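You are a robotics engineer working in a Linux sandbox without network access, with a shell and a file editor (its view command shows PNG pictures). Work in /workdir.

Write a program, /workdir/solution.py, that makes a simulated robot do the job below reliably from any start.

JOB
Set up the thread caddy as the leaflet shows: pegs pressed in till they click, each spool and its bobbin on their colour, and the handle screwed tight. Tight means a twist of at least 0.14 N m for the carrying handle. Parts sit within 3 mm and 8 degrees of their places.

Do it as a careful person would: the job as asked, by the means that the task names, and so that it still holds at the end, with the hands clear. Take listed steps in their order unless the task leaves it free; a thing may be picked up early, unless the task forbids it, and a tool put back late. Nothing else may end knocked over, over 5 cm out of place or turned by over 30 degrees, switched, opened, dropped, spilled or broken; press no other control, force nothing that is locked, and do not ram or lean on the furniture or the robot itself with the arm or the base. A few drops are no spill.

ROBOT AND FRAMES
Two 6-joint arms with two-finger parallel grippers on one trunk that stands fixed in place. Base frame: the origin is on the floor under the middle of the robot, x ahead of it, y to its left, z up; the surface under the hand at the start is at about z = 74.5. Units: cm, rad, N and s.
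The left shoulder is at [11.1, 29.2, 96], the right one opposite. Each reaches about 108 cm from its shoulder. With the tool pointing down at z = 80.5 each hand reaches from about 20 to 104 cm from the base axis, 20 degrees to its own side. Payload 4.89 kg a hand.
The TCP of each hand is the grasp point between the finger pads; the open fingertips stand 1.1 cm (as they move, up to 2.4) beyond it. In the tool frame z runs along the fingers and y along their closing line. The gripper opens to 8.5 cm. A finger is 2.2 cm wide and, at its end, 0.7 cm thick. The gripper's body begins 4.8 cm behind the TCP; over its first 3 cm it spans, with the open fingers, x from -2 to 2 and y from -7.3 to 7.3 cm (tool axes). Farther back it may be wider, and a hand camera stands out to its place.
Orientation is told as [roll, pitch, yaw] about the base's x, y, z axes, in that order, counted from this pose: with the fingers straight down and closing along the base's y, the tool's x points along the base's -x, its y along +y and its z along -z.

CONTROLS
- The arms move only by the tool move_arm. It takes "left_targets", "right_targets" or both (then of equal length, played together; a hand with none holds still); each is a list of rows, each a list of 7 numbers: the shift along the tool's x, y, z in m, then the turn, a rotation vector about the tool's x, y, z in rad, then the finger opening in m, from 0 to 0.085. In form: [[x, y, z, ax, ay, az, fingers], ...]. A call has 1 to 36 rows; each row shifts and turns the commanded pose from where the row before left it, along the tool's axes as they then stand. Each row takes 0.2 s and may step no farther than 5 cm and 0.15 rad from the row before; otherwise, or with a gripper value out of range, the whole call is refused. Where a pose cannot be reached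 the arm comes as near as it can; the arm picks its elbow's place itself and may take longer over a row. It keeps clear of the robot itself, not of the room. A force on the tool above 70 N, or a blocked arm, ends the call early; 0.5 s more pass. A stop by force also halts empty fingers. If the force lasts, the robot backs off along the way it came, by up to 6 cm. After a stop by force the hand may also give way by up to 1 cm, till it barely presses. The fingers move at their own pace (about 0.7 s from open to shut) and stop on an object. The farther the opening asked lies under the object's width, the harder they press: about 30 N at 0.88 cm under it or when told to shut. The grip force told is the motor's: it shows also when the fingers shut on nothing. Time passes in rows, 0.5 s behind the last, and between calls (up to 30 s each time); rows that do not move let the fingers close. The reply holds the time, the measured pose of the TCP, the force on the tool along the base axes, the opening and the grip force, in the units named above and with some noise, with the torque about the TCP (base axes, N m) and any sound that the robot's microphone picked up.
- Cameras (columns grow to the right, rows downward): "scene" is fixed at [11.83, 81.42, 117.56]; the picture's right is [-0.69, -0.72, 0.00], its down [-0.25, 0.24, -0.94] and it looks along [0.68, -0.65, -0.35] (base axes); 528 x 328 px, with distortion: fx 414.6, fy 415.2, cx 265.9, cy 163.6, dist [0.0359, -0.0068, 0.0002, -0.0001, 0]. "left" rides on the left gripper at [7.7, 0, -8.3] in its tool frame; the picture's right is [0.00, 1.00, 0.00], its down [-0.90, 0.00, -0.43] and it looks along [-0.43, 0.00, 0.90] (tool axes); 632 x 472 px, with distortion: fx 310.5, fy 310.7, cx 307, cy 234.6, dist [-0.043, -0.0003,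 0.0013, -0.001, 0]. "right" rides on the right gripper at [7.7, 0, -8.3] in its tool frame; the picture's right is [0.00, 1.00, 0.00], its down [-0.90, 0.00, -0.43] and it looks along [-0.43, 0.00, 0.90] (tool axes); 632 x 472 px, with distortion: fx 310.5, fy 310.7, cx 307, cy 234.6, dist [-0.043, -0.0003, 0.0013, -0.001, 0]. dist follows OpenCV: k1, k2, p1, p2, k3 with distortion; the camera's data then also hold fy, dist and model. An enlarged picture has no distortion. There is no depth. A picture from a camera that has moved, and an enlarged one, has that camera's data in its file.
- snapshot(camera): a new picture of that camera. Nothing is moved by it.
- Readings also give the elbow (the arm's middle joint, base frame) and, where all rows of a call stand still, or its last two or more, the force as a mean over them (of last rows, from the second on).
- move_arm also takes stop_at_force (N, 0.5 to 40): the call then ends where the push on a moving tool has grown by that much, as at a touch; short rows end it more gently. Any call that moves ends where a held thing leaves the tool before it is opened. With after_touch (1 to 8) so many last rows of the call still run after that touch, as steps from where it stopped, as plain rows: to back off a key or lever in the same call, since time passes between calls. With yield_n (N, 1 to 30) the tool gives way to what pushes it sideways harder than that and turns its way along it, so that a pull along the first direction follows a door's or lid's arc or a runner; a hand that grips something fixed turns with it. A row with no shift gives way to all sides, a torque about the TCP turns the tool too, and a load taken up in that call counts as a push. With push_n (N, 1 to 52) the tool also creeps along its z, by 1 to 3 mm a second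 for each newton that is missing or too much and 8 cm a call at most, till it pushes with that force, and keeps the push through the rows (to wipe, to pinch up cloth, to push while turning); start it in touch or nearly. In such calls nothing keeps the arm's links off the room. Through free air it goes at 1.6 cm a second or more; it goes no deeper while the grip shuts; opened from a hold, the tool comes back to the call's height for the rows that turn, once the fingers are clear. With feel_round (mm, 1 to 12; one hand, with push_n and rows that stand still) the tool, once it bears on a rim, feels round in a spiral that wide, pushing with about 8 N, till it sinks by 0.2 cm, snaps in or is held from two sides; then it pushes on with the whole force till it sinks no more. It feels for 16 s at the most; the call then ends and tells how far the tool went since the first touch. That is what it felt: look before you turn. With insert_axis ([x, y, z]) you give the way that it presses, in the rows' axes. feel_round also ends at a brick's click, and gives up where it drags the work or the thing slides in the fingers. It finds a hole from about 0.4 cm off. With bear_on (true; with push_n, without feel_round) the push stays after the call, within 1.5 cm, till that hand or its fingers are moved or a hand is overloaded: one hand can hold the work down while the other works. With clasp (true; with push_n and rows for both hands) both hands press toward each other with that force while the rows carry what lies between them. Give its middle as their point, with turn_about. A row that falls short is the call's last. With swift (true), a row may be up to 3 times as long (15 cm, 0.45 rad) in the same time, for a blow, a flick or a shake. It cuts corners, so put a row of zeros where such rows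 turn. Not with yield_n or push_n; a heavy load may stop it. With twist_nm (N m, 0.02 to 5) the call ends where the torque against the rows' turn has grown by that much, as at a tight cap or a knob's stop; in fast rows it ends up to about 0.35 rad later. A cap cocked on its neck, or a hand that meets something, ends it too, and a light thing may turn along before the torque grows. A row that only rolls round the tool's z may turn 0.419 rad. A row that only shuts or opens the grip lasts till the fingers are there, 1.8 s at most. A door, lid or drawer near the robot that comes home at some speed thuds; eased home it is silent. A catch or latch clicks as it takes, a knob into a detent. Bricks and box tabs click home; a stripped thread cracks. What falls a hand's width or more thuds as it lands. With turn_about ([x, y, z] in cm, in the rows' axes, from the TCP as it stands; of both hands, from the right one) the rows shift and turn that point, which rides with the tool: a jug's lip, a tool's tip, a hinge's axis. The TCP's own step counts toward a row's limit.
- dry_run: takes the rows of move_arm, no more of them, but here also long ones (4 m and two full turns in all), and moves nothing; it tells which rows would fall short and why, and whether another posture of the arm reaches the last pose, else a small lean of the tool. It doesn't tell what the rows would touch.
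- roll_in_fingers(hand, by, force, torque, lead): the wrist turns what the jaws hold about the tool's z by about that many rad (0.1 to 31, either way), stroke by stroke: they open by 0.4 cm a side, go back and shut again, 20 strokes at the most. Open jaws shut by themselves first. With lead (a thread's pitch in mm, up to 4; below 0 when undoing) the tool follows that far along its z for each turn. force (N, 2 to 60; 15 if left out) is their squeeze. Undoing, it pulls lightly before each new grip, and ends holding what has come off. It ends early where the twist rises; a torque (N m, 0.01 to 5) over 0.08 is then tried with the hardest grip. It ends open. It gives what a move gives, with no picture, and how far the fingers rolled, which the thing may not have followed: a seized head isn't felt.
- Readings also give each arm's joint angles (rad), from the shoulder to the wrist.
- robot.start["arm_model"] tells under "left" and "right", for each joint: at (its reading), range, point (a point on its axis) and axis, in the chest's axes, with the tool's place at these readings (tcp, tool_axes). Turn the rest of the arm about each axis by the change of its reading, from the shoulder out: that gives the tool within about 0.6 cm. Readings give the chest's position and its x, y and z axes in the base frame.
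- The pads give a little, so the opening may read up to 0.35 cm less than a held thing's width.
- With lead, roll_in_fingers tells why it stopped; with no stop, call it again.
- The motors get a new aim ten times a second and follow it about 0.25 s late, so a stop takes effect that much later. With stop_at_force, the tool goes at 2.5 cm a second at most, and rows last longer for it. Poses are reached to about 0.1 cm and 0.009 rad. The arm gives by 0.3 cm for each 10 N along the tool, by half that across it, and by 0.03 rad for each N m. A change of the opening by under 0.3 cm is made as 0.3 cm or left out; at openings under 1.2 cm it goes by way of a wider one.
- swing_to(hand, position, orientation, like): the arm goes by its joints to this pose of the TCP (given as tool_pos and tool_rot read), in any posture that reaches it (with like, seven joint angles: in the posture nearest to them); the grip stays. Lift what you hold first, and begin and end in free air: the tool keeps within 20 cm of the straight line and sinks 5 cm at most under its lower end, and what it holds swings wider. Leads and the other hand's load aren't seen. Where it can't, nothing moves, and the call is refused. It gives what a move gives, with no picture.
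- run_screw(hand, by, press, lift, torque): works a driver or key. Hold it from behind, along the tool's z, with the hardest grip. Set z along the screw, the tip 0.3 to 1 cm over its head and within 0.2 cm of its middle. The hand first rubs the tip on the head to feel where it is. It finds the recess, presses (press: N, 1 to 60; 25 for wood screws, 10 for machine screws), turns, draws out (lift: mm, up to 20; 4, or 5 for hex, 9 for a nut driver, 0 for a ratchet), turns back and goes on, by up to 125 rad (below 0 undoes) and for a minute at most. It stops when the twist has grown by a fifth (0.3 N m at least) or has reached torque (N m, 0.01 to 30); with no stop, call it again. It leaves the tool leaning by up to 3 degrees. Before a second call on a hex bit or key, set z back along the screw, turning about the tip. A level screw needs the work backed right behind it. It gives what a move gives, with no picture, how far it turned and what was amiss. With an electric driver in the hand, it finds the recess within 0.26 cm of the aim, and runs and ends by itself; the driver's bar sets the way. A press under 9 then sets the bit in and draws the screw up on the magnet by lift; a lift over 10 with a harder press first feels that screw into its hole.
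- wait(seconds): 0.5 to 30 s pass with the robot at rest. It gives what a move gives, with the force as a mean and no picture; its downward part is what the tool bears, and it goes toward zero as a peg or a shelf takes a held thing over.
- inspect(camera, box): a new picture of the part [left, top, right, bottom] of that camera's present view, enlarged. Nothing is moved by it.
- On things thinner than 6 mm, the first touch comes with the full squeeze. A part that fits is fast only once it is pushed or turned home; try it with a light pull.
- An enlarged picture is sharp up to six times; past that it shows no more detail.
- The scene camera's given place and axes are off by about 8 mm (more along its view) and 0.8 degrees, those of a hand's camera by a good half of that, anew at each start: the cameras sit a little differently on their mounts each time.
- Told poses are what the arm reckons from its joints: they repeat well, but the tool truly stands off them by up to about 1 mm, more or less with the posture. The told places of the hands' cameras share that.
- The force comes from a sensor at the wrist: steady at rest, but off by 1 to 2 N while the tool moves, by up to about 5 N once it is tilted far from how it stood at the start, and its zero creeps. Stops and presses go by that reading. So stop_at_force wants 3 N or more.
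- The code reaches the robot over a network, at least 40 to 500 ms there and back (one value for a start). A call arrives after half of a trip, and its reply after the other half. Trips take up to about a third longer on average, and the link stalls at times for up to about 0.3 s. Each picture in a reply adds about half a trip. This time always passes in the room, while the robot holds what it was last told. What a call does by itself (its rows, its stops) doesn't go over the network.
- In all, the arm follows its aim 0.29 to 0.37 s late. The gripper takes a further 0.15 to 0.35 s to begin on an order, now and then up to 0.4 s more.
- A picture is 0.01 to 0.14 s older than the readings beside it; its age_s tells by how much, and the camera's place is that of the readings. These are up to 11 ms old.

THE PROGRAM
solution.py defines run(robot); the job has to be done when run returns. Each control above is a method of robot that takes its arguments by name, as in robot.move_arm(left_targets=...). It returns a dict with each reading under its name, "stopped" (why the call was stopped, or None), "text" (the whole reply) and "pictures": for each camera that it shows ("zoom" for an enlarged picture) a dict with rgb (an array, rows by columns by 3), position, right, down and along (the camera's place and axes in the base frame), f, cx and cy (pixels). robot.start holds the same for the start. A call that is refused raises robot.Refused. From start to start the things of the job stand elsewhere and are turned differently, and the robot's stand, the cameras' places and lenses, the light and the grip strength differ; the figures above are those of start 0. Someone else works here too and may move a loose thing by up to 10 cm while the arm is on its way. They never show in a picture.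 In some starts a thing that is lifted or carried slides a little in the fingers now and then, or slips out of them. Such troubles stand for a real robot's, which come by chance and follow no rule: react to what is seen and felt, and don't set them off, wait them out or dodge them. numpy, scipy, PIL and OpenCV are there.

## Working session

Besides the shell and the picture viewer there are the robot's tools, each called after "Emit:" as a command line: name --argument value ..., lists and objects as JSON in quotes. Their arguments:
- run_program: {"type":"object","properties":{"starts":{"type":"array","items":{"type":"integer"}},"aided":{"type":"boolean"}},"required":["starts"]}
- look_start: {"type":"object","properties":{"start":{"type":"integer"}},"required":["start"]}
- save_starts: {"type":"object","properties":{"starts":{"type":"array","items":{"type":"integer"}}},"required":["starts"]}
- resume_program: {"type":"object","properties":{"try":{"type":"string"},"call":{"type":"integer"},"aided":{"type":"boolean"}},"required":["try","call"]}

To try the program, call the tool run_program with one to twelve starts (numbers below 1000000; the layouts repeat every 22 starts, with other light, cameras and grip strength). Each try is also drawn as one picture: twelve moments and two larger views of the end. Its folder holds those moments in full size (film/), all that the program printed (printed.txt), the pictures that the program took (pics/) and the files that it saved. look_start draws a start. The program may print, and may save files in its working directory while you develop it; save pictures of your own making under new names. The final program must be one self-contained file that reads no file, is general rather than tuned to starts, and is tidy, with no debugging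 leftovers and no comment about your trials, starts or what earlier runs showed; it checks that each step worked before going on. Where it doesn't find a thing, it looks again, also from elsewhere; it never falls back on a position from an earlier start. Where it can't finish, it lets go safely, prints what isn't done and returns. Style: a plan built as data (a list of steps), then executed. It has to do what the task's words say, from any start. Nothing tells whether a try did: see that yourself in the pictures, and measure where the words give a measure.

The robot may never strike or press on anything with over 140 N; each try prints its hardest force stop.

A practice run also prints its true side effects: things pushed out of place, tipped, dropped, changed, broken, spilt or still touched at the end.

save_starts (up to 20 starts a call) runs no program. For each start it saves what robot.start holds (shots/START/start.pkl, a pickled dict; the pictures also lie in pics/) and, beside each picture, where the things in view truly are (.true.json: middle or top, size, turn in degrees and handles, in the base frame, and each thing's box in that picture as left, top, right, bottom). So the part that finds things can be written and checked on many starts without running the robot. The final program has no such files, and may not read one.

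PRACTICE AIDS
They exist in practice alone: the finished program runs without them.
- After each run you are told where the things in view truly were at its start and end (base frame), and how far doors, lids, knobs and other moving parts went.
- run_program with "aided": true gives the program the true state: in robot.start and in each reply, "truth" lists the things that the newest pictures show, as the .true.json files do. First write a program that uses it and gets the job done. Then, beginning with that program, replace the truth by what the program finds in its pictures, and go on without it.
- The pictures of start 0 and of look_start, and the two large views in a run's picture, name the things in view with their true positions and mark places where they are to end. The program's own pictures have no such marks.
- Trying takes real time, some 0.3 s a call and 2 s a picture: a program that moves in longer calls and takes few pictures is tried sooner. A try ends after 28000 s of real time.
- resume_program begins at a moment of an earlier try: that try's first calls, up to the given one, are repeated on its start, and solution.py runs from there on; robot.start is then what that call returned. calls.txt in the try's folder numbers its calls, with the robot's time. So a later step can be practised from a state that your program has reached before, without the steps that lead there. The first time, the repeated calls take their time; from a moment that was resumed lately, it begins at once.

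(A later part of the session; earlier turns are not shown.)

Emit:
run_program --starts '[2,6,7,9]' --aided true

```text
start 2: the program ran to its end; ended at 1423 s after 722 calls; force stops 0; side effects: none; picture: runs/024_start2/film.png
truly, at the start (base frame, cm): red spool middle [44.3, 28.1, 77.4], turned -172.0 degrees; red bobbin middle [62.7, -27.4, 75.8], turned 100.0 degrees; yellow spool middle [47.7, 43.0, 77.4], turned -144.0 degrees; yellow bobbin middle [49.3, -32.5, 75.8], turned 1.0 degrees; green spool middle [62.3, 44.7, 77.4], turned 3.0 degrees; green bobbin middle [55.8, -36.8, 75.8], turned 105.0 degrees; blue spool middle [46.2, 6.5, 77.4], turned 150.0 degrees; blue bobbin middle [62.8, -36.8, 75.8], turned 129.0 degrees; purple spool middle [49.9, 30.9, 77.4], turned -129.0 degrees; purple bobbin middle [57.1, -14.3, 75.8], turned 4.0 degrees; pincushion middle [72.3, 26.7, 77.2], turned 48.0 degrees; thimble middle [73.3, -17.2, 76.4], turned 48.0 degrees; tape measure middle [72.8, -32.0, 76.3], turned -14.0 degrees; spool peg middle [49.8, 11.8, 79.4], turned -87.0 degrees; spool peg middle [50.0, 7.3, 79.4], turned -87.0 degrees; spool peg middle [50.2, 2.9, 79.4], turned -87.0 degrees
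truly, at the end (base frame, cm): red spool middle [44.3, 28.1, 77.4], turned -172.0 degrees; red bobbin middle [62.7, -27.4, 75.8], turned 100.0 degrees; yellow spool middle [47.7, 43.0, 77.4], turned -144.0 degrees; yellow bobbin middle [49.3, -32.5, 75.8], turned 1.0 degrees; green spool middle [62.4, 44.7, 77.4], turned 8.0 degrees; green bobbin middle [55.8, -36.8, 75.8], turned 105.0 degrees; blue spool middle [46.2, 6.5, 77.4], turned 150.0 degrees; blue bobbin middle [62.8, -36.8, 75.8], turned 129.0 degrees; purple spool middle [49.9, 30.9, 77.4], turned -129.0 degrees; purple bobbin middle [57.1, -14.3, 75.8], turned 4.0 degrees; pincushion middle [71.6, 44.3, 77.2], turned 96.0 degrees; thimble middle [61.4, -1.3, 78.4], turned 123.0 degrees; tape measure middle [61.7, -7.7, 78.3], turned 23.0 degrees; spool peg middle [49.8, 11.8, 79.4], turned -87.0 degrees; spool peg middle [50.0, 7.3, 79.4], turned -87.0 degrees; spool peg middle [50.2, 2.9, 79.4], turned -87.0 degrees
The pincushion: dropped.
The pincushion: it is not where it was.
The pincushion: it is not where it was.
The pincushion: it is not where it was.
The pincushion: it is not where it was.
gave up on the pincushion
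The thimble: dropped.
The tape measure: dropped.
The handle: the pincushion is not where it was.
The handle: there is no way to take it.
The handle: there is no way to take it.
The handle: there is no way to take it.
The handle: there is no way to take it.
gave up on the handle
done 2 real 3951 cpu 885

start 6: the program ran to its end; ended at 881 s after 417 calls; force stops 0; side effects: none; picture: runs/024_start6/film.png
truly, at the start (base frame, cm): red spool middle [55.5, 5.6, 77.4], turned -88.0 degrees; red bobbin middle [47.0, -32.0, 75.8], turned -18.0 degrees; yellow spool middle [63.5, 20.0, 77.4], turned -137.0 degrees; yellow bobbin middle [40.8, -40.8, 75.8], turned -23.0 degrees; green spool middle [57.0, 19.9, 77.4], turned 92.0 degrees; green bobbin middle [35.6, -52.5, 75.8], turned -51.0 degrees; blue spool middle [63.4, 5.3, 77.4], turned -27.0 degrees; blue bobbin middle [41.1, -35.7, 75.8], turned 136.0 degrees; purple spool middle [52.6, -1.3, 77.4], turned 11.0 degrees; purple bobbin middle [71.3, -32.8, 75.8], turned -119.0 degrees; pincushion middle [81.6, 2.3, 77.2], turned 24.0 degrees; thimble middle [68.7, -47.7, 76.4], turned -52.0 degrees; tape measure middle [60.7, -51.8, 76.3], turned -74.0 degrees; spool peg middle [51.4, -8.0, 79.4], turned -105.0 degrees; spool peg middle [50.2, -12.3, 79.4], turned -105.0 degrees; spool peg middle [49.1, -16.7, 79.4], turned -105.0 degrees
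truly, at the end (base frame, cm): red spool middle [55.5, 5.6, 77.4], turned -88.0 degrees; red bobbin middle [47.0, -32.0, 75.8], turned -18.0 degrees; yellow spool middle [63.5, 20.0, 77.4], turned -137.0 degrees; yellow bobbin middle [40.8, -40.8, 75.8], turned -23.0 degrees; green spool middle [57.0, 19.9, 77.4], turned 92.0 degrees; green bobbin middle [35.7, -52.5, 75.8], turned -51.0 degrees; blue spool middle [63.4, 5.3, 77.4], turned -27.0 degrees; blue bobbin middle [41.2, -35.7, 75.8], turned 136.0 degrees; purple spool middle [52.7, -1.3, 77.4], turned 11.0 degrees; purple bobbin middle [71.3, -32.8, 75.8], turned -119.0 degrees; pincushion middle [62.4, -9.3, 79.2], turned 32.0 degrees; thimble middle [58.5, -23.9, 78.4], turned -3.0 degrees; tape measure middle [60.7, -51.8, 76.3], turned -74.0 degrees; spool peg middle [51.4, -8.0, 79.4], turned -105.0 degrees; spool peg middle [50.2, -12.3, 79.4], turned -105.0 degrees; spool peg middle [49.1, -16.7, 79.4], turned -105.0 degrees
The pincushion: dropped.
The thimble: dropped.
The tape measure: it has been moved.
The tape measure: it has been moved.
The tape measure: it has been moved.
The tape measure: it has been moved.
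The tape measure: it has been moved.
gave up on the tape measure
The handle: dropped.
done 3 real 2228 cpu 128

start 7: the program ran to its end; ended at 1012 s after 401 calls; force stops 0; side effects: none; picture: runs/024_start7/film.png
truly, at the start (base frame, cm): red spool middle [82.2, 24.6, 77.4], turned -17.0 degrees; red bobbin middle [57.1, -28.4, 75.8], turned 176.0 degrees; yellow spool middle [62.9, 4.7, 77.4], turned 158.0 degrees; yellow bobbin middle [60.3, -40.8, 75.8], turned 63.0 degrees; green spool middle [69.4, 14.8, 77.4], turned 140.0 degrees; green bobbin middle [62.2, -26.0, 75.8], turned 142.0 degrees; blue spool middle [68.2, 2.1, 77.4], turned -55.0 degrees; blue bobbin middle [51.0, -30.6, 75.5], turned 95.0 degrees; purple spool middle [70.1, 27.1, 77.4], turned 16.0 degrees; purple bobbin middle [75.7, -39.8, 75.8], turned 136.0 degrees; pincushion middle [96.2, 8.1, 77.1], turned -137.0 degrees; thimble middle [60.9, -34.2, 76.4], turned -130.0 degrees; tape measure middle [78.5, -48.8, 76.3], turned -178.0 degrees; spool peg middle [63.9, -2.7, 79.4], turned -104.0 degrees; spool peg middle [62.8, -7.0, 79.4], turned -104.0 degrees; spool peg middle [61.8, -11.4, 79.4], turned -104.0 degrees
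truly, at the end (base frame, cm): red spool middle [82.2, 24.6, 77.4], turned -17.0 degrees; red bobbin middle [57.1, -28.4, 75.8], turned 176.0 degrees; yellow spool middle [62.9, 4.7, 77.4], turned 158.0 degrees; yellow bobbin middle [60.3, -40.8, 75.8], turned 63.0 degrees; green spool middle [69.4, 14.8, 77.4], turned 140.0 degrees; green bobbin middle [60.2, -26.6, 75.8], turned 136.0 degrees; blue spool middle [68.2, 2.1, 77.4], turned -55.0 degrees; blue bobbin middle [51.0, -30.6, 75.4], turned 97.0 degrees; purple spool middle [70.1, 27.1, 77.4], turned 16.0 degrees; purple bobbin middle [75.2, -37.2, 75.8], turned 135.0 degrees; pincushion middle [74.8, -3.8, 79.2], turned -134.0 degrees; thimble middle [71.3, -18.4, 78.4], turned 94.0 degrees; tape measure middle [69.7, -24.7, 78.3], turned -139.0 degrees; spool peg middle [63.9, -2.7, 79.4], turned -104.0 degrees; spool peg middle [62.8, -7.0, 79.4], turned -104.0 degrees; spool peg middle [61.8, -11.4, 79.4], turned -104.0 degrees
The pincushion: dropped.
The thimble: dropped.
The tape measure: dropped.
The handle: dropped.
done 4 real 2498 cpu 132

start 9: the program ran to its end; ended at 1164 s after 530 calls; force stops 0; side effects: none; picture: runs/024_start9/film.png
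truly, at the start (base frame, cm): red spool middle [74.0, 35.5, 77.4], turned 111.0 degrees; red bobbin middle [80.8, -31.2, 75.8], turned 150.0 degrees; yellow spool middle [61.2, 51.0, 77.4], turned -63.0 degrees; yellow bobbin middle [76.0, -33.2, 75.8], turned 104.0 degrees; green spool middle [53.7, 43.3, 77.4], turned 140.0 degrees; green bobbin middle [65.1, -11.3, 75.1], turned 92.0 degrees; blue spool middle [69.7, 43.0, 77.4], turned -130.0 degrees; blue bobbin middle [89.9, -17.6, 75.8], turned -86.0 degrees; purple spool middle [61.4, 11.4, 77.4], turned -118.0 degrees; purple bobbin middle [90.0, -9.7, 75.8], turned -64.0 degrees; pincushion middle [80.1, 46.0, 77.2], turned 106.0 degrees; thimble middle [88.2, -5.4, 76.4], turned 100.0 degrees; tape measure middle [97.2, -15.3, 76.3], turned 110.0 degrees; spool peg middle [64.8, 17.5, 79.4], turned -77.0 degrees; spool peg middle [65.8, 13.1, 79.4], turned -77.0 degrees; spool peg middle [66.8, 8.7, 79.4], turned -77.0 degrees
truly, at the end (base frame, cm): red spool middle [73.3, 36.7, 77.4], turned 115.0 degrees; red bobbin middle [80.8, -31.2, 75.8], turned 150.0 degrees; yellow spool middle [61.2, 51.0, 77.4], turned -63.0 degrees; yellow bobbin middle [76.0, -33.2, 75.8], turned 104.0 degrees; green spool middle [53.7, 43.3, 77.4], turned 140.0 degrees; green bobbin middle [65.1, -11.3, 75.1], turned 92.0 degrees; blue spool middle [69.7, 43.0, 77.4], turned -130.0 degrees; blue bobbin middle [89.9, -17.6, 75.8], turned -86.0 degrees; purple spool middle [61.4, 11.4, 77.4], turned -118.0 degrees; purple bobbin middle [90.0, -9.7, 75.8], turned -64.0 degrees; pincushion middle [75.1, 21.4, 79.2], turned -156.0 degrees; thimble middle [78.6, 6.7, 78.4], turned -124.0 degrees; tape measure middle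 [80.0, 0.5, 78.3], turned -143.0 degrees; spool peg middle [64.8, 17.5, 79.4], turned -77.0 degrees; spool peg middle [65.8, 13.1, 79.4], turned -77.0 degrees; spool peg middle [66.9, 8.7, 79.4], turned -77.0 degrees
The pincushion: dropped.
The thimble: dropped.
The thimble: it has slipped out of the fingers.
The tape measure: dropped.
The tape measure: it has slipped out of the fingers.
The handle: dropped.
done 4 real 2933 cpu 194
```

```bash
cd /workdir; for s in 2 6; do echo "--- $s"; grep "==\|TROUBLE\|read\|look\|pick" runs/024_start$s/log.txt | grep -v "dropped\|pics [0-9]*s  $" | cut -c1-170 | awk '!seen[substr($0,index($0," "),22)]++ || /==|pick|read/'; done
```

```text
--- 2
66s == pincushion call 46 real 175
97s  look l moved [-0.06 -0.05  0.  ] err[ 0.17 -0.03  0.  ] tilt 0.0/0 e 0.77
97s  pick l[0.0 h0.0 p0.0/0.0 q0.0/0.0] lean 0.00 grip 2.1,1.15 at [ 4.  22.7  2. ] ax [-0.  0.  1.] z 78.26
140s read 16 pics 5s  pincushion MISSING
176s read 32 pics 28s  pincushion MISSING
234s read 48 pics 53s  pincushion e0.57 at[ 4.  40.4  2. ] err[ 0.14  0.05 -0.01] tilt 0.0/180
275s TROUBLE in look call 140 it is not where it was
926s TROUBLE in do call 456 gave up on the pincushion
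926s == thimble call 456 real 2333
939s  look r moved [-0.06  0.02  0.  ] err[-0.02  0.06 -0.05] tilt 0.0/0 e 0.91
939s  pick r[0.0 h0.0 p0.0/0.0 q0.0/0.0] lean 0.00 grip 1.4,1.05 at [  2.7 -21.1   1.1] ax [-0.  0.  1.] z 77.99
984s read 16 pics 7s  thimble e0.76 at[-7.4 -5.9  3.1] err[ 0.03  0.07 -0.05] tilt 0.0/0
1003s  look l moved [ 0.04 -0.06  0.  ] err[ 0.07  0.01 -0.05] tilt 0.0/0 e 0.75
1003s  pick l[3.0 h1.0 p2.0/0.0 q0.0/0.0] lean 0.00 grip 1.4,0.75 at [-7.4 -6.   3.1] ax [-0. -0.  1.] z 80.29
1031s == tape measure call 515 real 2567
1044s  look r moved [-0.1   0.03  0.  ] err[ 0.04  0.06 -0.05] tilt 0.0/0 e 0.91
1044s  pick r[0.0 h0.0 p0.0/0.0 q0.0/0.0] lean 0.00 grip 1.8,0.85 at [  1.6 -35.8   1.1] ax [-0. -0.  1.] z 78.36
1089s read 16 pics 8s  tape measure e0.90 at[ -2.5 -24.2   1.1] err[ 0.12  0.09 -0.05] tilt 0.0/0
1110s  pick r[0.0 h0.0 p0.0/0.0 q0.0/0.0] lean 0.00 grip 1.8,0.85 at [ -2.6 -24.2   1.1] ax [-0. -0.  1.] z 78.36
1136s == handle call 575 real 2789
1207s  look l moved [-0.02  0.   -0.05]  e 0.63
1213s  look l moved [0.01 0.03 0.  ]  e 0.62
1213s TROUBLE in attempt call 615 there is no way to take it
1277s  look l moved [-0.07  0.04 -0.04]  e 0.64
1283s  look l moved [0.   0.02 0.  ]  e 0.64
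1348s  look l moved [ 0.02  0.02 -0.  ]  e 0.63
1403s  look l moved [-0.05  0.01 -0.02]  e 0.62
1420s TROUBLE in do call 721 gave up on the handle
--- 6
66s == pincushion call 46 real 175
97s  look l moved [-0.1 -0.1  0. ] err[ 0.12 -0.11  0.  ] tilt 0.0/0 e 0.77
97s  pick l[0.0 h0.0 p0.0/0.0 q0.0/0.0] lean 0.00 grip 2.1,1.15 at [ 7.4 26.6  2. ] ax [0. 0. 1.] z 78.26
142s read 16 pics 6s  pincushion e0.70 at[-5.3 12.7  4.7] err[0.1  0.04 0.  ] tilt 18.6/18 | peg of the yellow hole e0.89 at[-19.3   4.5   3.8] 
159s  look r moved [-0.13  0.03  0.08] err[-0.03  0.07  0.08] tilt 17.4/18 e 0.72
159s  pick r[0.8 h0.0 p0.7/0.3 q0.0/0.0] lean 0.00 grip 2.1,1.15 at [-5.5 12.7  4.8] ax [0.22 0.2  0.95] z 80.99
187s == thimble call 105 real 446
195s  look r moved [-0.03  0.04 -0.06] err[ 0.01 -0.   -0.05] tilt 0.0/0 e 0.81
195s  pick r[0.0 h0.0 p0.0/0.0 q0.0/0.0] lean 0.00 grip 1.4,1.05 at [  7.7 -25.    1.1] ax [-0. -0.  1.] z 77.99
237s read 16 pics 6s  thimble e0.77 at[ -1.6 -13.2   5. ] err[-0.01  0.08 -0.02] tilt 0.0/0
257s  look r moved [-0.    0.04  0.  ] err[-0.01  0.12 -0.02] tilt 0.0/0 e 0.82
257s  pick r[0.0 h0.0 p0.0/0.0 q0.0/0.0] lean 0.00 grip 1.4,1.05 at [ -1.6 -13.1   5. ] ax [-0. -0.  1.] z 81.82
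284s == tape measure call 164 real 651
292s  look r moved [-0.04  0.05 -0.  ] err[-0.01  0.02 -0.05] tilt 0.0/0 e 0.87
292s  pick r>lie[7.9 h2.5 p3.6/0.9 q1.8/0.6] lean -2.20 grip 1.0,0.8 at [  1.  -30.9   1. ] ax [-0.  0. -1.] z 77.53
306s TROUBLE in still_there call 172 it has been moved
338s read 16 pics 5s  peg of the yellow hole e0.86 at[-18.5   4.    3.2] 
359s  look r moved [ 0.08 -0.    0.  ] err[-0.    0.02 -0.05] tilt 0.0/0 e 0.87
359s  pick r>lie[7.9 h2.5 p3.6/0.9 q1.8/0.6] lean -2.20 grip 1.0,0.8 at [  0.9 -31.    1. ] ax [-0.  0. -1.] z 77.53
426s  look r moved [ 0.11 -0.01  0.  ] err[-0.    0.   -0.05] tilt 0.0/0 e 0.87
426s  pick r>lie[7.9 h2.5 p3.6/0.9 q1.8/0.6] lean -2.20 grip 1.0,0.8 at [  1. -31.   1.] ax [-0.  0. -1.] z 77.53
492s  look r moved [0.08 0.   0.  ] err[-0.01  0.02 -0.05] tilt 0.0/0 e 0.87
492s  pick r>lie[7.9 h2.5 p3.6/0.9 q1.8/0.6] lean -2.20 grip 1.0,0.8 at [  1.  -30.9   1. ] ax [-0.  0. -1.] z 77.53
536s read 16 pics 4s  peg of the yellow hole e0.89 at[-19.4   4.5   3.7] 
555s  look r moved [0.12 0.01 0.  ] err[ 0.01  0.01 -0.05] tilt 0.0/0 e 0.87
555s  pick r>lie[7.9 h2.5 p3.6/0.9 q1.8/0.6] lean -2.20 grip 1.0,0.8 at [  1. -31.   1.] ax [-0.  0. -1.] z 77.53
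572s TROUBLE in do call 314 gave up on the tape measure
572s == handle call 314 real 1179
587s  look l moved [-0.14 -0.07 -0.02]  e 0.81
587s  pick l>lie[4.3 h4.0 p0.2/0.0 q0.1/0.0] lean -1.57 grip 0.6,0.9 at [ 2.4 45.1  1.1] ax [-0.75  0.66 -0.04] z 77.99
633s read 16 pics 8s  handle e0.77 at[ 2.1 38.4  1.6] 
655s  look l moved [-0.05 -0.04 -0.01]  e 0.87
655s  pick l>up[5.1 h0.2 p1.6/0.6 q3.2/0.9] lean -0.94 grip 4.4,0.9 at [ 2.1 38.4  1.6] ax [-0.94  0.32  0.05] z 78.06
689s  look l moved [-0.04  0.01  0.02]  e 0.87
689s  pick l[0.0 h0.0 p0.0/0.0 q0.0/0.0] lean 0.00 grip 9.1,1.5 at [-1.1 26.7  5.3] ax [-0. -0.  1.] z 85.14
```

```bash
cd /workdir && for s in 7 9; do echo "--- $s"; grep "==\|TROUBLE\|read\|pick\|done" runs/024_start$s/log.txt | grep -v "dropped\|pics [0-9]*s  $" | cut -c1-150; done; ls runs/024_start2/*survey.pkl runs/024_start[26]/*trouble.jpg | sed 's/runs.024_//' | tr '\n' ' '
```

```text
--- 7
79s == pincushion call 46 real 193
120s  pick l>up[2.7 h0.0 p1.0/0.4 q1.7/0.6] lean 0.63 grip 2.1,1.15 at [ 9.5 27.1  1.9] ax [ 0.27 -0.    0.96] z 78.14
173s read 16 pics 18s  pincushion e0.65 at[-0.3 21.6  2.6] err[ 0.11 -0.02 -0.05] tilt 87.9/90 | handle e0.75 at[-0.5 35.   1.6] 
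208s  pick l>lie[0.6 h0.0 p0.4/0.0 q0.2/0.1] lean -1.57 grip 2.1,1.15 at [-0.3 21.6  2.5] ax [0.81 0.58 0.02] z 78.68
250s  pick l>up[4.9 h0.0 p2.4/0.8 q2.5/0.8] lean -0.79 grip 2.1,1.15 at [-0.7 22.3  2.5] ax [-1.    0.06  0.02] z 78.42
289s  pick l[0.0 h0.0 p0.0/0.0 q0.0/0.0] lean 0.00 grip 2.1,1.15 at [-1.  23.6  2. ] ax [0. 0. 1.] z 78.27
319s  done err[ 0.08  0.01 -0.  ] tilt 0.0/0
319s == thimble call 142 real 739
333s  pick r[0.1 h0.0 p0.1/0.0 q0.0/0.0] lean 0.00 grip 1.4,1.05 at [-14.8 -22.3   1.1] ax [-0. -0.  1.] z 77.99
387s read 16 pics 8s  green bobbin e0.82 at[-17.2 -15.2   0.6] err[0.03 0.02 0.  ] tilt 0.0/0 | thimble e0.75 at[-14.5  -9.7   1. ] err[ 0.07  0.04 -0
424s  pick r>lie[2.4 h1.0 p1.2/0.0 q0.1/0.1] lean -1.57 grip 1.4,0.75 at [-14.6  -9.7   1. ] ax [ 0.98 -0.19  0.01] z 77.86
472s  pick r>up[8.3 h2.5 p1.7/0.6 q4.1/1.1] lean -1.10 grip 1.3,0.35 at [ -6.9 -22.7   1. ] ax [-0.97 -0.21 -0.14] z 77.90
510s  pick r[0.0 h0.0 p0.0/0.0 q0.0/0.0] lean 0.00 grip 1.4,1.05 at [ -7.4 -22.5   1.1] ax [ 0. -0.  1.] z 77.99
540s  done err[-0.1   0.04 -0.05] tilt 0.0/0
540s == tape measure call 236 real 1208
548s  pick r[0.0 h0.0 p0.0/0.0 q0.0/0.0] lean 0.00 grip 1.8,0.85 at [  5.8 -32.3   1.1] ax [-0. -0.  1.] z 78.36
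600s read 16 pics 6s  tape measure e0.80 at[  0.6 -24.8   1.8] err[-0.01 -0.05  0.09] tilt 18.2/18 | purple bobbin e0.81 at[ -0.1 -21.9   0.6] err[0.0
621s  pick r[0.8 h0.0 p0.8/0.3 q0.0/0.0] lean 0.00 grip 1.8,0.85 at [  0.6 -24.8   1.8] ax [ 0.09 -0.31  0.95] z 78.99
651s  done err[ 0.06  0.06 -0.05] tilt 0.0/0
651s == handle call 295 real 1403
666s  pick l>lie[0.7 h0.0 p0.3/0.0 q0.4/0.0] lean 1.57 grip 9.1,1.5 at [-0.4 35.   1.6] ax [ 0.98 -0.18  0.04] z 77.75
727s read 16 pics 13s  handle e0.70 at[-0.2 33.5  1.6] 
753s  pick r>up[5.7 h0.5 p3.5/0.9 q1.7/0.6] lean 0.63 grip 9.1,1.5 at [-0.3 33.6  1.6] ax [ 0.25 -0.97  0.05] z 77.94
803s  pick l[0.0 h0.0 p0.0/0.0 q0.0/0.0] lean 0.00 grip 9.1,1.5 at [-2.  25.6  5.3] ax [-0. -0.  1.] z 85.14
1006s  done 
--- 9
70s == pincushion call 46 real 183
101s  pick l[0.0 h0.0 p0.0/0.0 q0.0/0.0] lean 0.00 grip 2.1,1.15 at [ 2.1 33.3  2. ] ax [0. 0. 1.] z 78.26
147s read 16 pics 8s  pincushion e0.76 at[-2.6 39.1  2.5] err[-0.05 -0.02 -0.09] tilt 89.4/90 | red spool e0.87 at[-6.6 25.8  2.2] err[0.06 0.03 0.  ]
170s  pick l>up[5.3 h0.0 p2.1/0.6 q3.2/0.9] lean -0.94 grip 2.1,1.15 at [-2.6 39.1  2.5] ax [-1.   -0.04  0.01] z 78.49
204s  pick l[0.0 h0.0 p0.0/0.0 q0.0/0.0] lean 0.00 grip 2.1,1.15 at [-15.7  22.4   2. ] ax [0. 0. 1.] z 78.27
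231s  done err[ 0.1   0.04 -0.  ] tilt 0.0/0
231s == thimble call 123 real 545
244s  pick r[0.4 h0.0 p0.4/0.0 q0.0/0.0] lean 0.00 grip 1.4,1.05 at [ -1.8 -18.6   1.1] ax [-0. -0.  1.] z 77.99
289s read 16 pics 6s  thimble e0.82 at[-3.8 -7.6  3.3] err[ 0.11  0.   -0.04] tilt 13.0/167
314s  pick l>lie[14.3 h3.5 p6.9/0.7 q3.8/1.0] lean -2.67 grip 0.8,0.35 at [-3.9 -7.6  3.3] ax [ 0.2   0.09 -0.97] z 80.18
360s  pick r[8.3 h2.0 p4.2/1.1 q2.0/0.3] lean 0.31 grip 1.3,0.5 at [-15.6 -28.7   0.9] ax [-0.57 -0.8   0.18] z 77.48
380s TROUBLE in go call 191 it has slipped out of the fingers
410s read 16 pics 8s  thimble e0.55 at[-16.5  -0.7  -0.2] err[-0.62  1.58 -1.24] tilt 84.7/90
442s read 28 pics 35s  thimble e0.63 at[-16.4  -2.3   1. ] err[-0.17  0.03 -0.02] tilt 88.8/90
483s  pick r>lie[5.5 h3.5 p1.5/0.3 q0.5/0.2] lean -1.41 grip 0.8,0.35 at [-16.5  -2.4   1. ] ax [-0.97  0.25  0.07] z 78.26
518s  pick r>up[7.2 h2.5 p1.5/0.5 q3.2/0.9] lean 0.94 grip 1.3,0.35 at [-14.5 -22.4   1. ] ax [0.98 0.1  0.16] z 78.05
550s  pick r[0.0 h0.0 p0.0/0.0 q0.0/0.0] lean 0.00 grip 1.4,1.05 at [-15.  -22.7   1.1] ax [-0. -0.  1.] z 77.99
578s  done err[-0.1  -0.   -0.05] tilt 0.0/0
578s == tape measure call 290 real 1304
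585s  pick r[3.7 h1.0 p0.7/0.3 q2.0/0.3] lean 0.31 grip 1.8,0.6 at [  4.9 -30.3   1.1] ax [-0. -0.  1.] z 78.53
631s read 16 pics 6s  tape measure e0.92 at[ -2.8 -19.5   1.1] err[ 0.22 -0.   -0.05] tilt 0.0/0 | peg of the yellow hole e0.94 at[-18.6   4.    3.3] 
652s  pick r>lie[9.4 h3.5 p4.2/1.1 q1.7/0.5] lean 2.04 grip 0.4,0.6 at [ -3.  -19.5   1. ] ax [-0.  0. -1.] z 78.07
674s TROUBLE in go call 340 it has slipped out of the fingers
702s read 16 pics 6s  tape measure e0.89 at[-12.9 -25.2   1.1] err[ 0.18  0.   -0.05] tilt 0.0/0
723s  pick r>lie[8.3 h2.5 p4.1/1.1 q1.7/0.5] lean 2.04 grip 1.0,0.8 at [-13.1 -25.1   1. ] ax [ 0. -0. -1.] z 77.38
768s  pick r>up[6.0 h0.0 p1.9/0.5 q4.1/1.1] lean -1.10 grip 1.8,0.85 at [-12.3 -23.8   2.2] ax [ 0.86 -0.5  -0.01] z 78.60
811s  pick r[0.0 h0.0 p0.0/0.0 q0.0/0.0] lean 0.00 grip 1.8,0.85 at [-12.6 -23.7   1.1] ax [-0. -0.  1.] z 78.36
837s  done err[ 0.02 -0.   -0.05] tilt 0.0/0
837s == handle call 422 real 1909
852s  pick l>lie[0.6 h0.0 p0.2/0.0 q0.4/0.0] lean 1.57 grip 9.1,1.5 at [ 9.2 28.6  1.1] ax [ 0.92  0.39 -0.04] z 77.01
904s read 16 pics 11s  handle e0.76 at[ 3.3 29.7  1.5] 
930s  pick l>up[5.1 h0.2 p1.7/0.6 q3.2/0.9] lean 0.94 grip 4.4,0.9 at [ 3.2 29.7  1.6] ax [0.39 0.92 0.04] z 78.01
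963s  pick l[0.0 h0.0 p0.0/0.0 q0.0/0.0] lean 0.00 grip 9.1,1.5 at [ 0.9 31.9  5.3] ax [-0. -0.  1.] z 85.14
1160s  done 
start2/0046_survey.pkl start2/0055_trouble.jpg start2/0085_survey.pkl start2/0110_survey.pkl start2/0135_survey.pkl start2/0140_trouble.jpg start2/0166_survey.pkl start2/0191_survey.pkl start2/0216_survey.pkl start2/0241_survey.pkl start2/0245_trouble.jpg start2/0271_survey.pkl start2/0296_survey.pkl start2/0321_survey.pkl start2/0346_survey.pkl start2/0350_trouble.jpg start2/0376_survey.pkl start2/0401_survey.pkl start2/0426_survey.pkl start2/0451_survey.pkl start2/0455_trouble.jpg start2/0465_trouble.jpg start2/0495_survey.pkl start2/0524_trouble.jpg start2/0554_survey.pkl start2/0580_trouble.jpg start2/0606_survey.pkl start2/0615_trouble.jpg start2/0641_survey.pkl start2/0650_trouble.jpg start2/0676_survey.pkl start2/0685_trouble.jpg start2/0711_survey.pkl start2/0720_trouble.jpg start6/0055_trouble.jpg start6/0113_trouble.jpg start6/0172_trouble.jpg start6/0207_trouble.jpg start6/0242_trouble.jpg start6/0278_trouble.jpg start6/0313_trouble.jpg start6/0323_trouble.jpg 
```

```bash
cd /workdir && wc -l src/*.py && ls
```

```text
  235 src/a_geometry.py
  108 src/b_parts.py
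  267 src/c_vision.py
   47 src/d_finding.py
  103 src/d_ground.py
  262 src/d_parts.py
  200 src/e_arm.py
  115 src/f_scene.py
  227 src/g_planning.py
  450 src/h_worker.py
   31 src/z_plan.py
 2045 total
build.py
cal1.py
cal_left.pkl
cal_right.pkl
case.py
cstat.py
data
dbg.py
dev.py
e1.py
e2.py
e3.py
e4.py
e5.py
e6.py
e7.py
e8.py
ed.py
hfit.py
hfit2.py
hfit2.txt
hg.py
hshape.py
lib0.py
meas.py
montage.py
montage2.py
o1.txt
o2.txt
ov.py
pics
runs
sh.py
shapefit.py
shapefit2.py
shapefit3.py
shapefit4.py
sheet.py
shots
sj.py
solution.py
src
src_bak1
start0
sv.py
sweep.py
t1.py
t10.py
t11.py
t12.py
t13.py
t14.py
t15.py
t16.py
t2.py
t3.py
t4.py
t5.py
t6.py
t7.py
t8.py
t9.py
td.py
te.py
tf.py
tg.py
tm.py
tp.py
tq.py
tr.py
tr2.py
v
x_common.py
x_drop.py
x_h.py
x_handle.py
x_log.py
x_peg.py
x_pos.py
x_set.py
x_slip.py
x_survey.py
```

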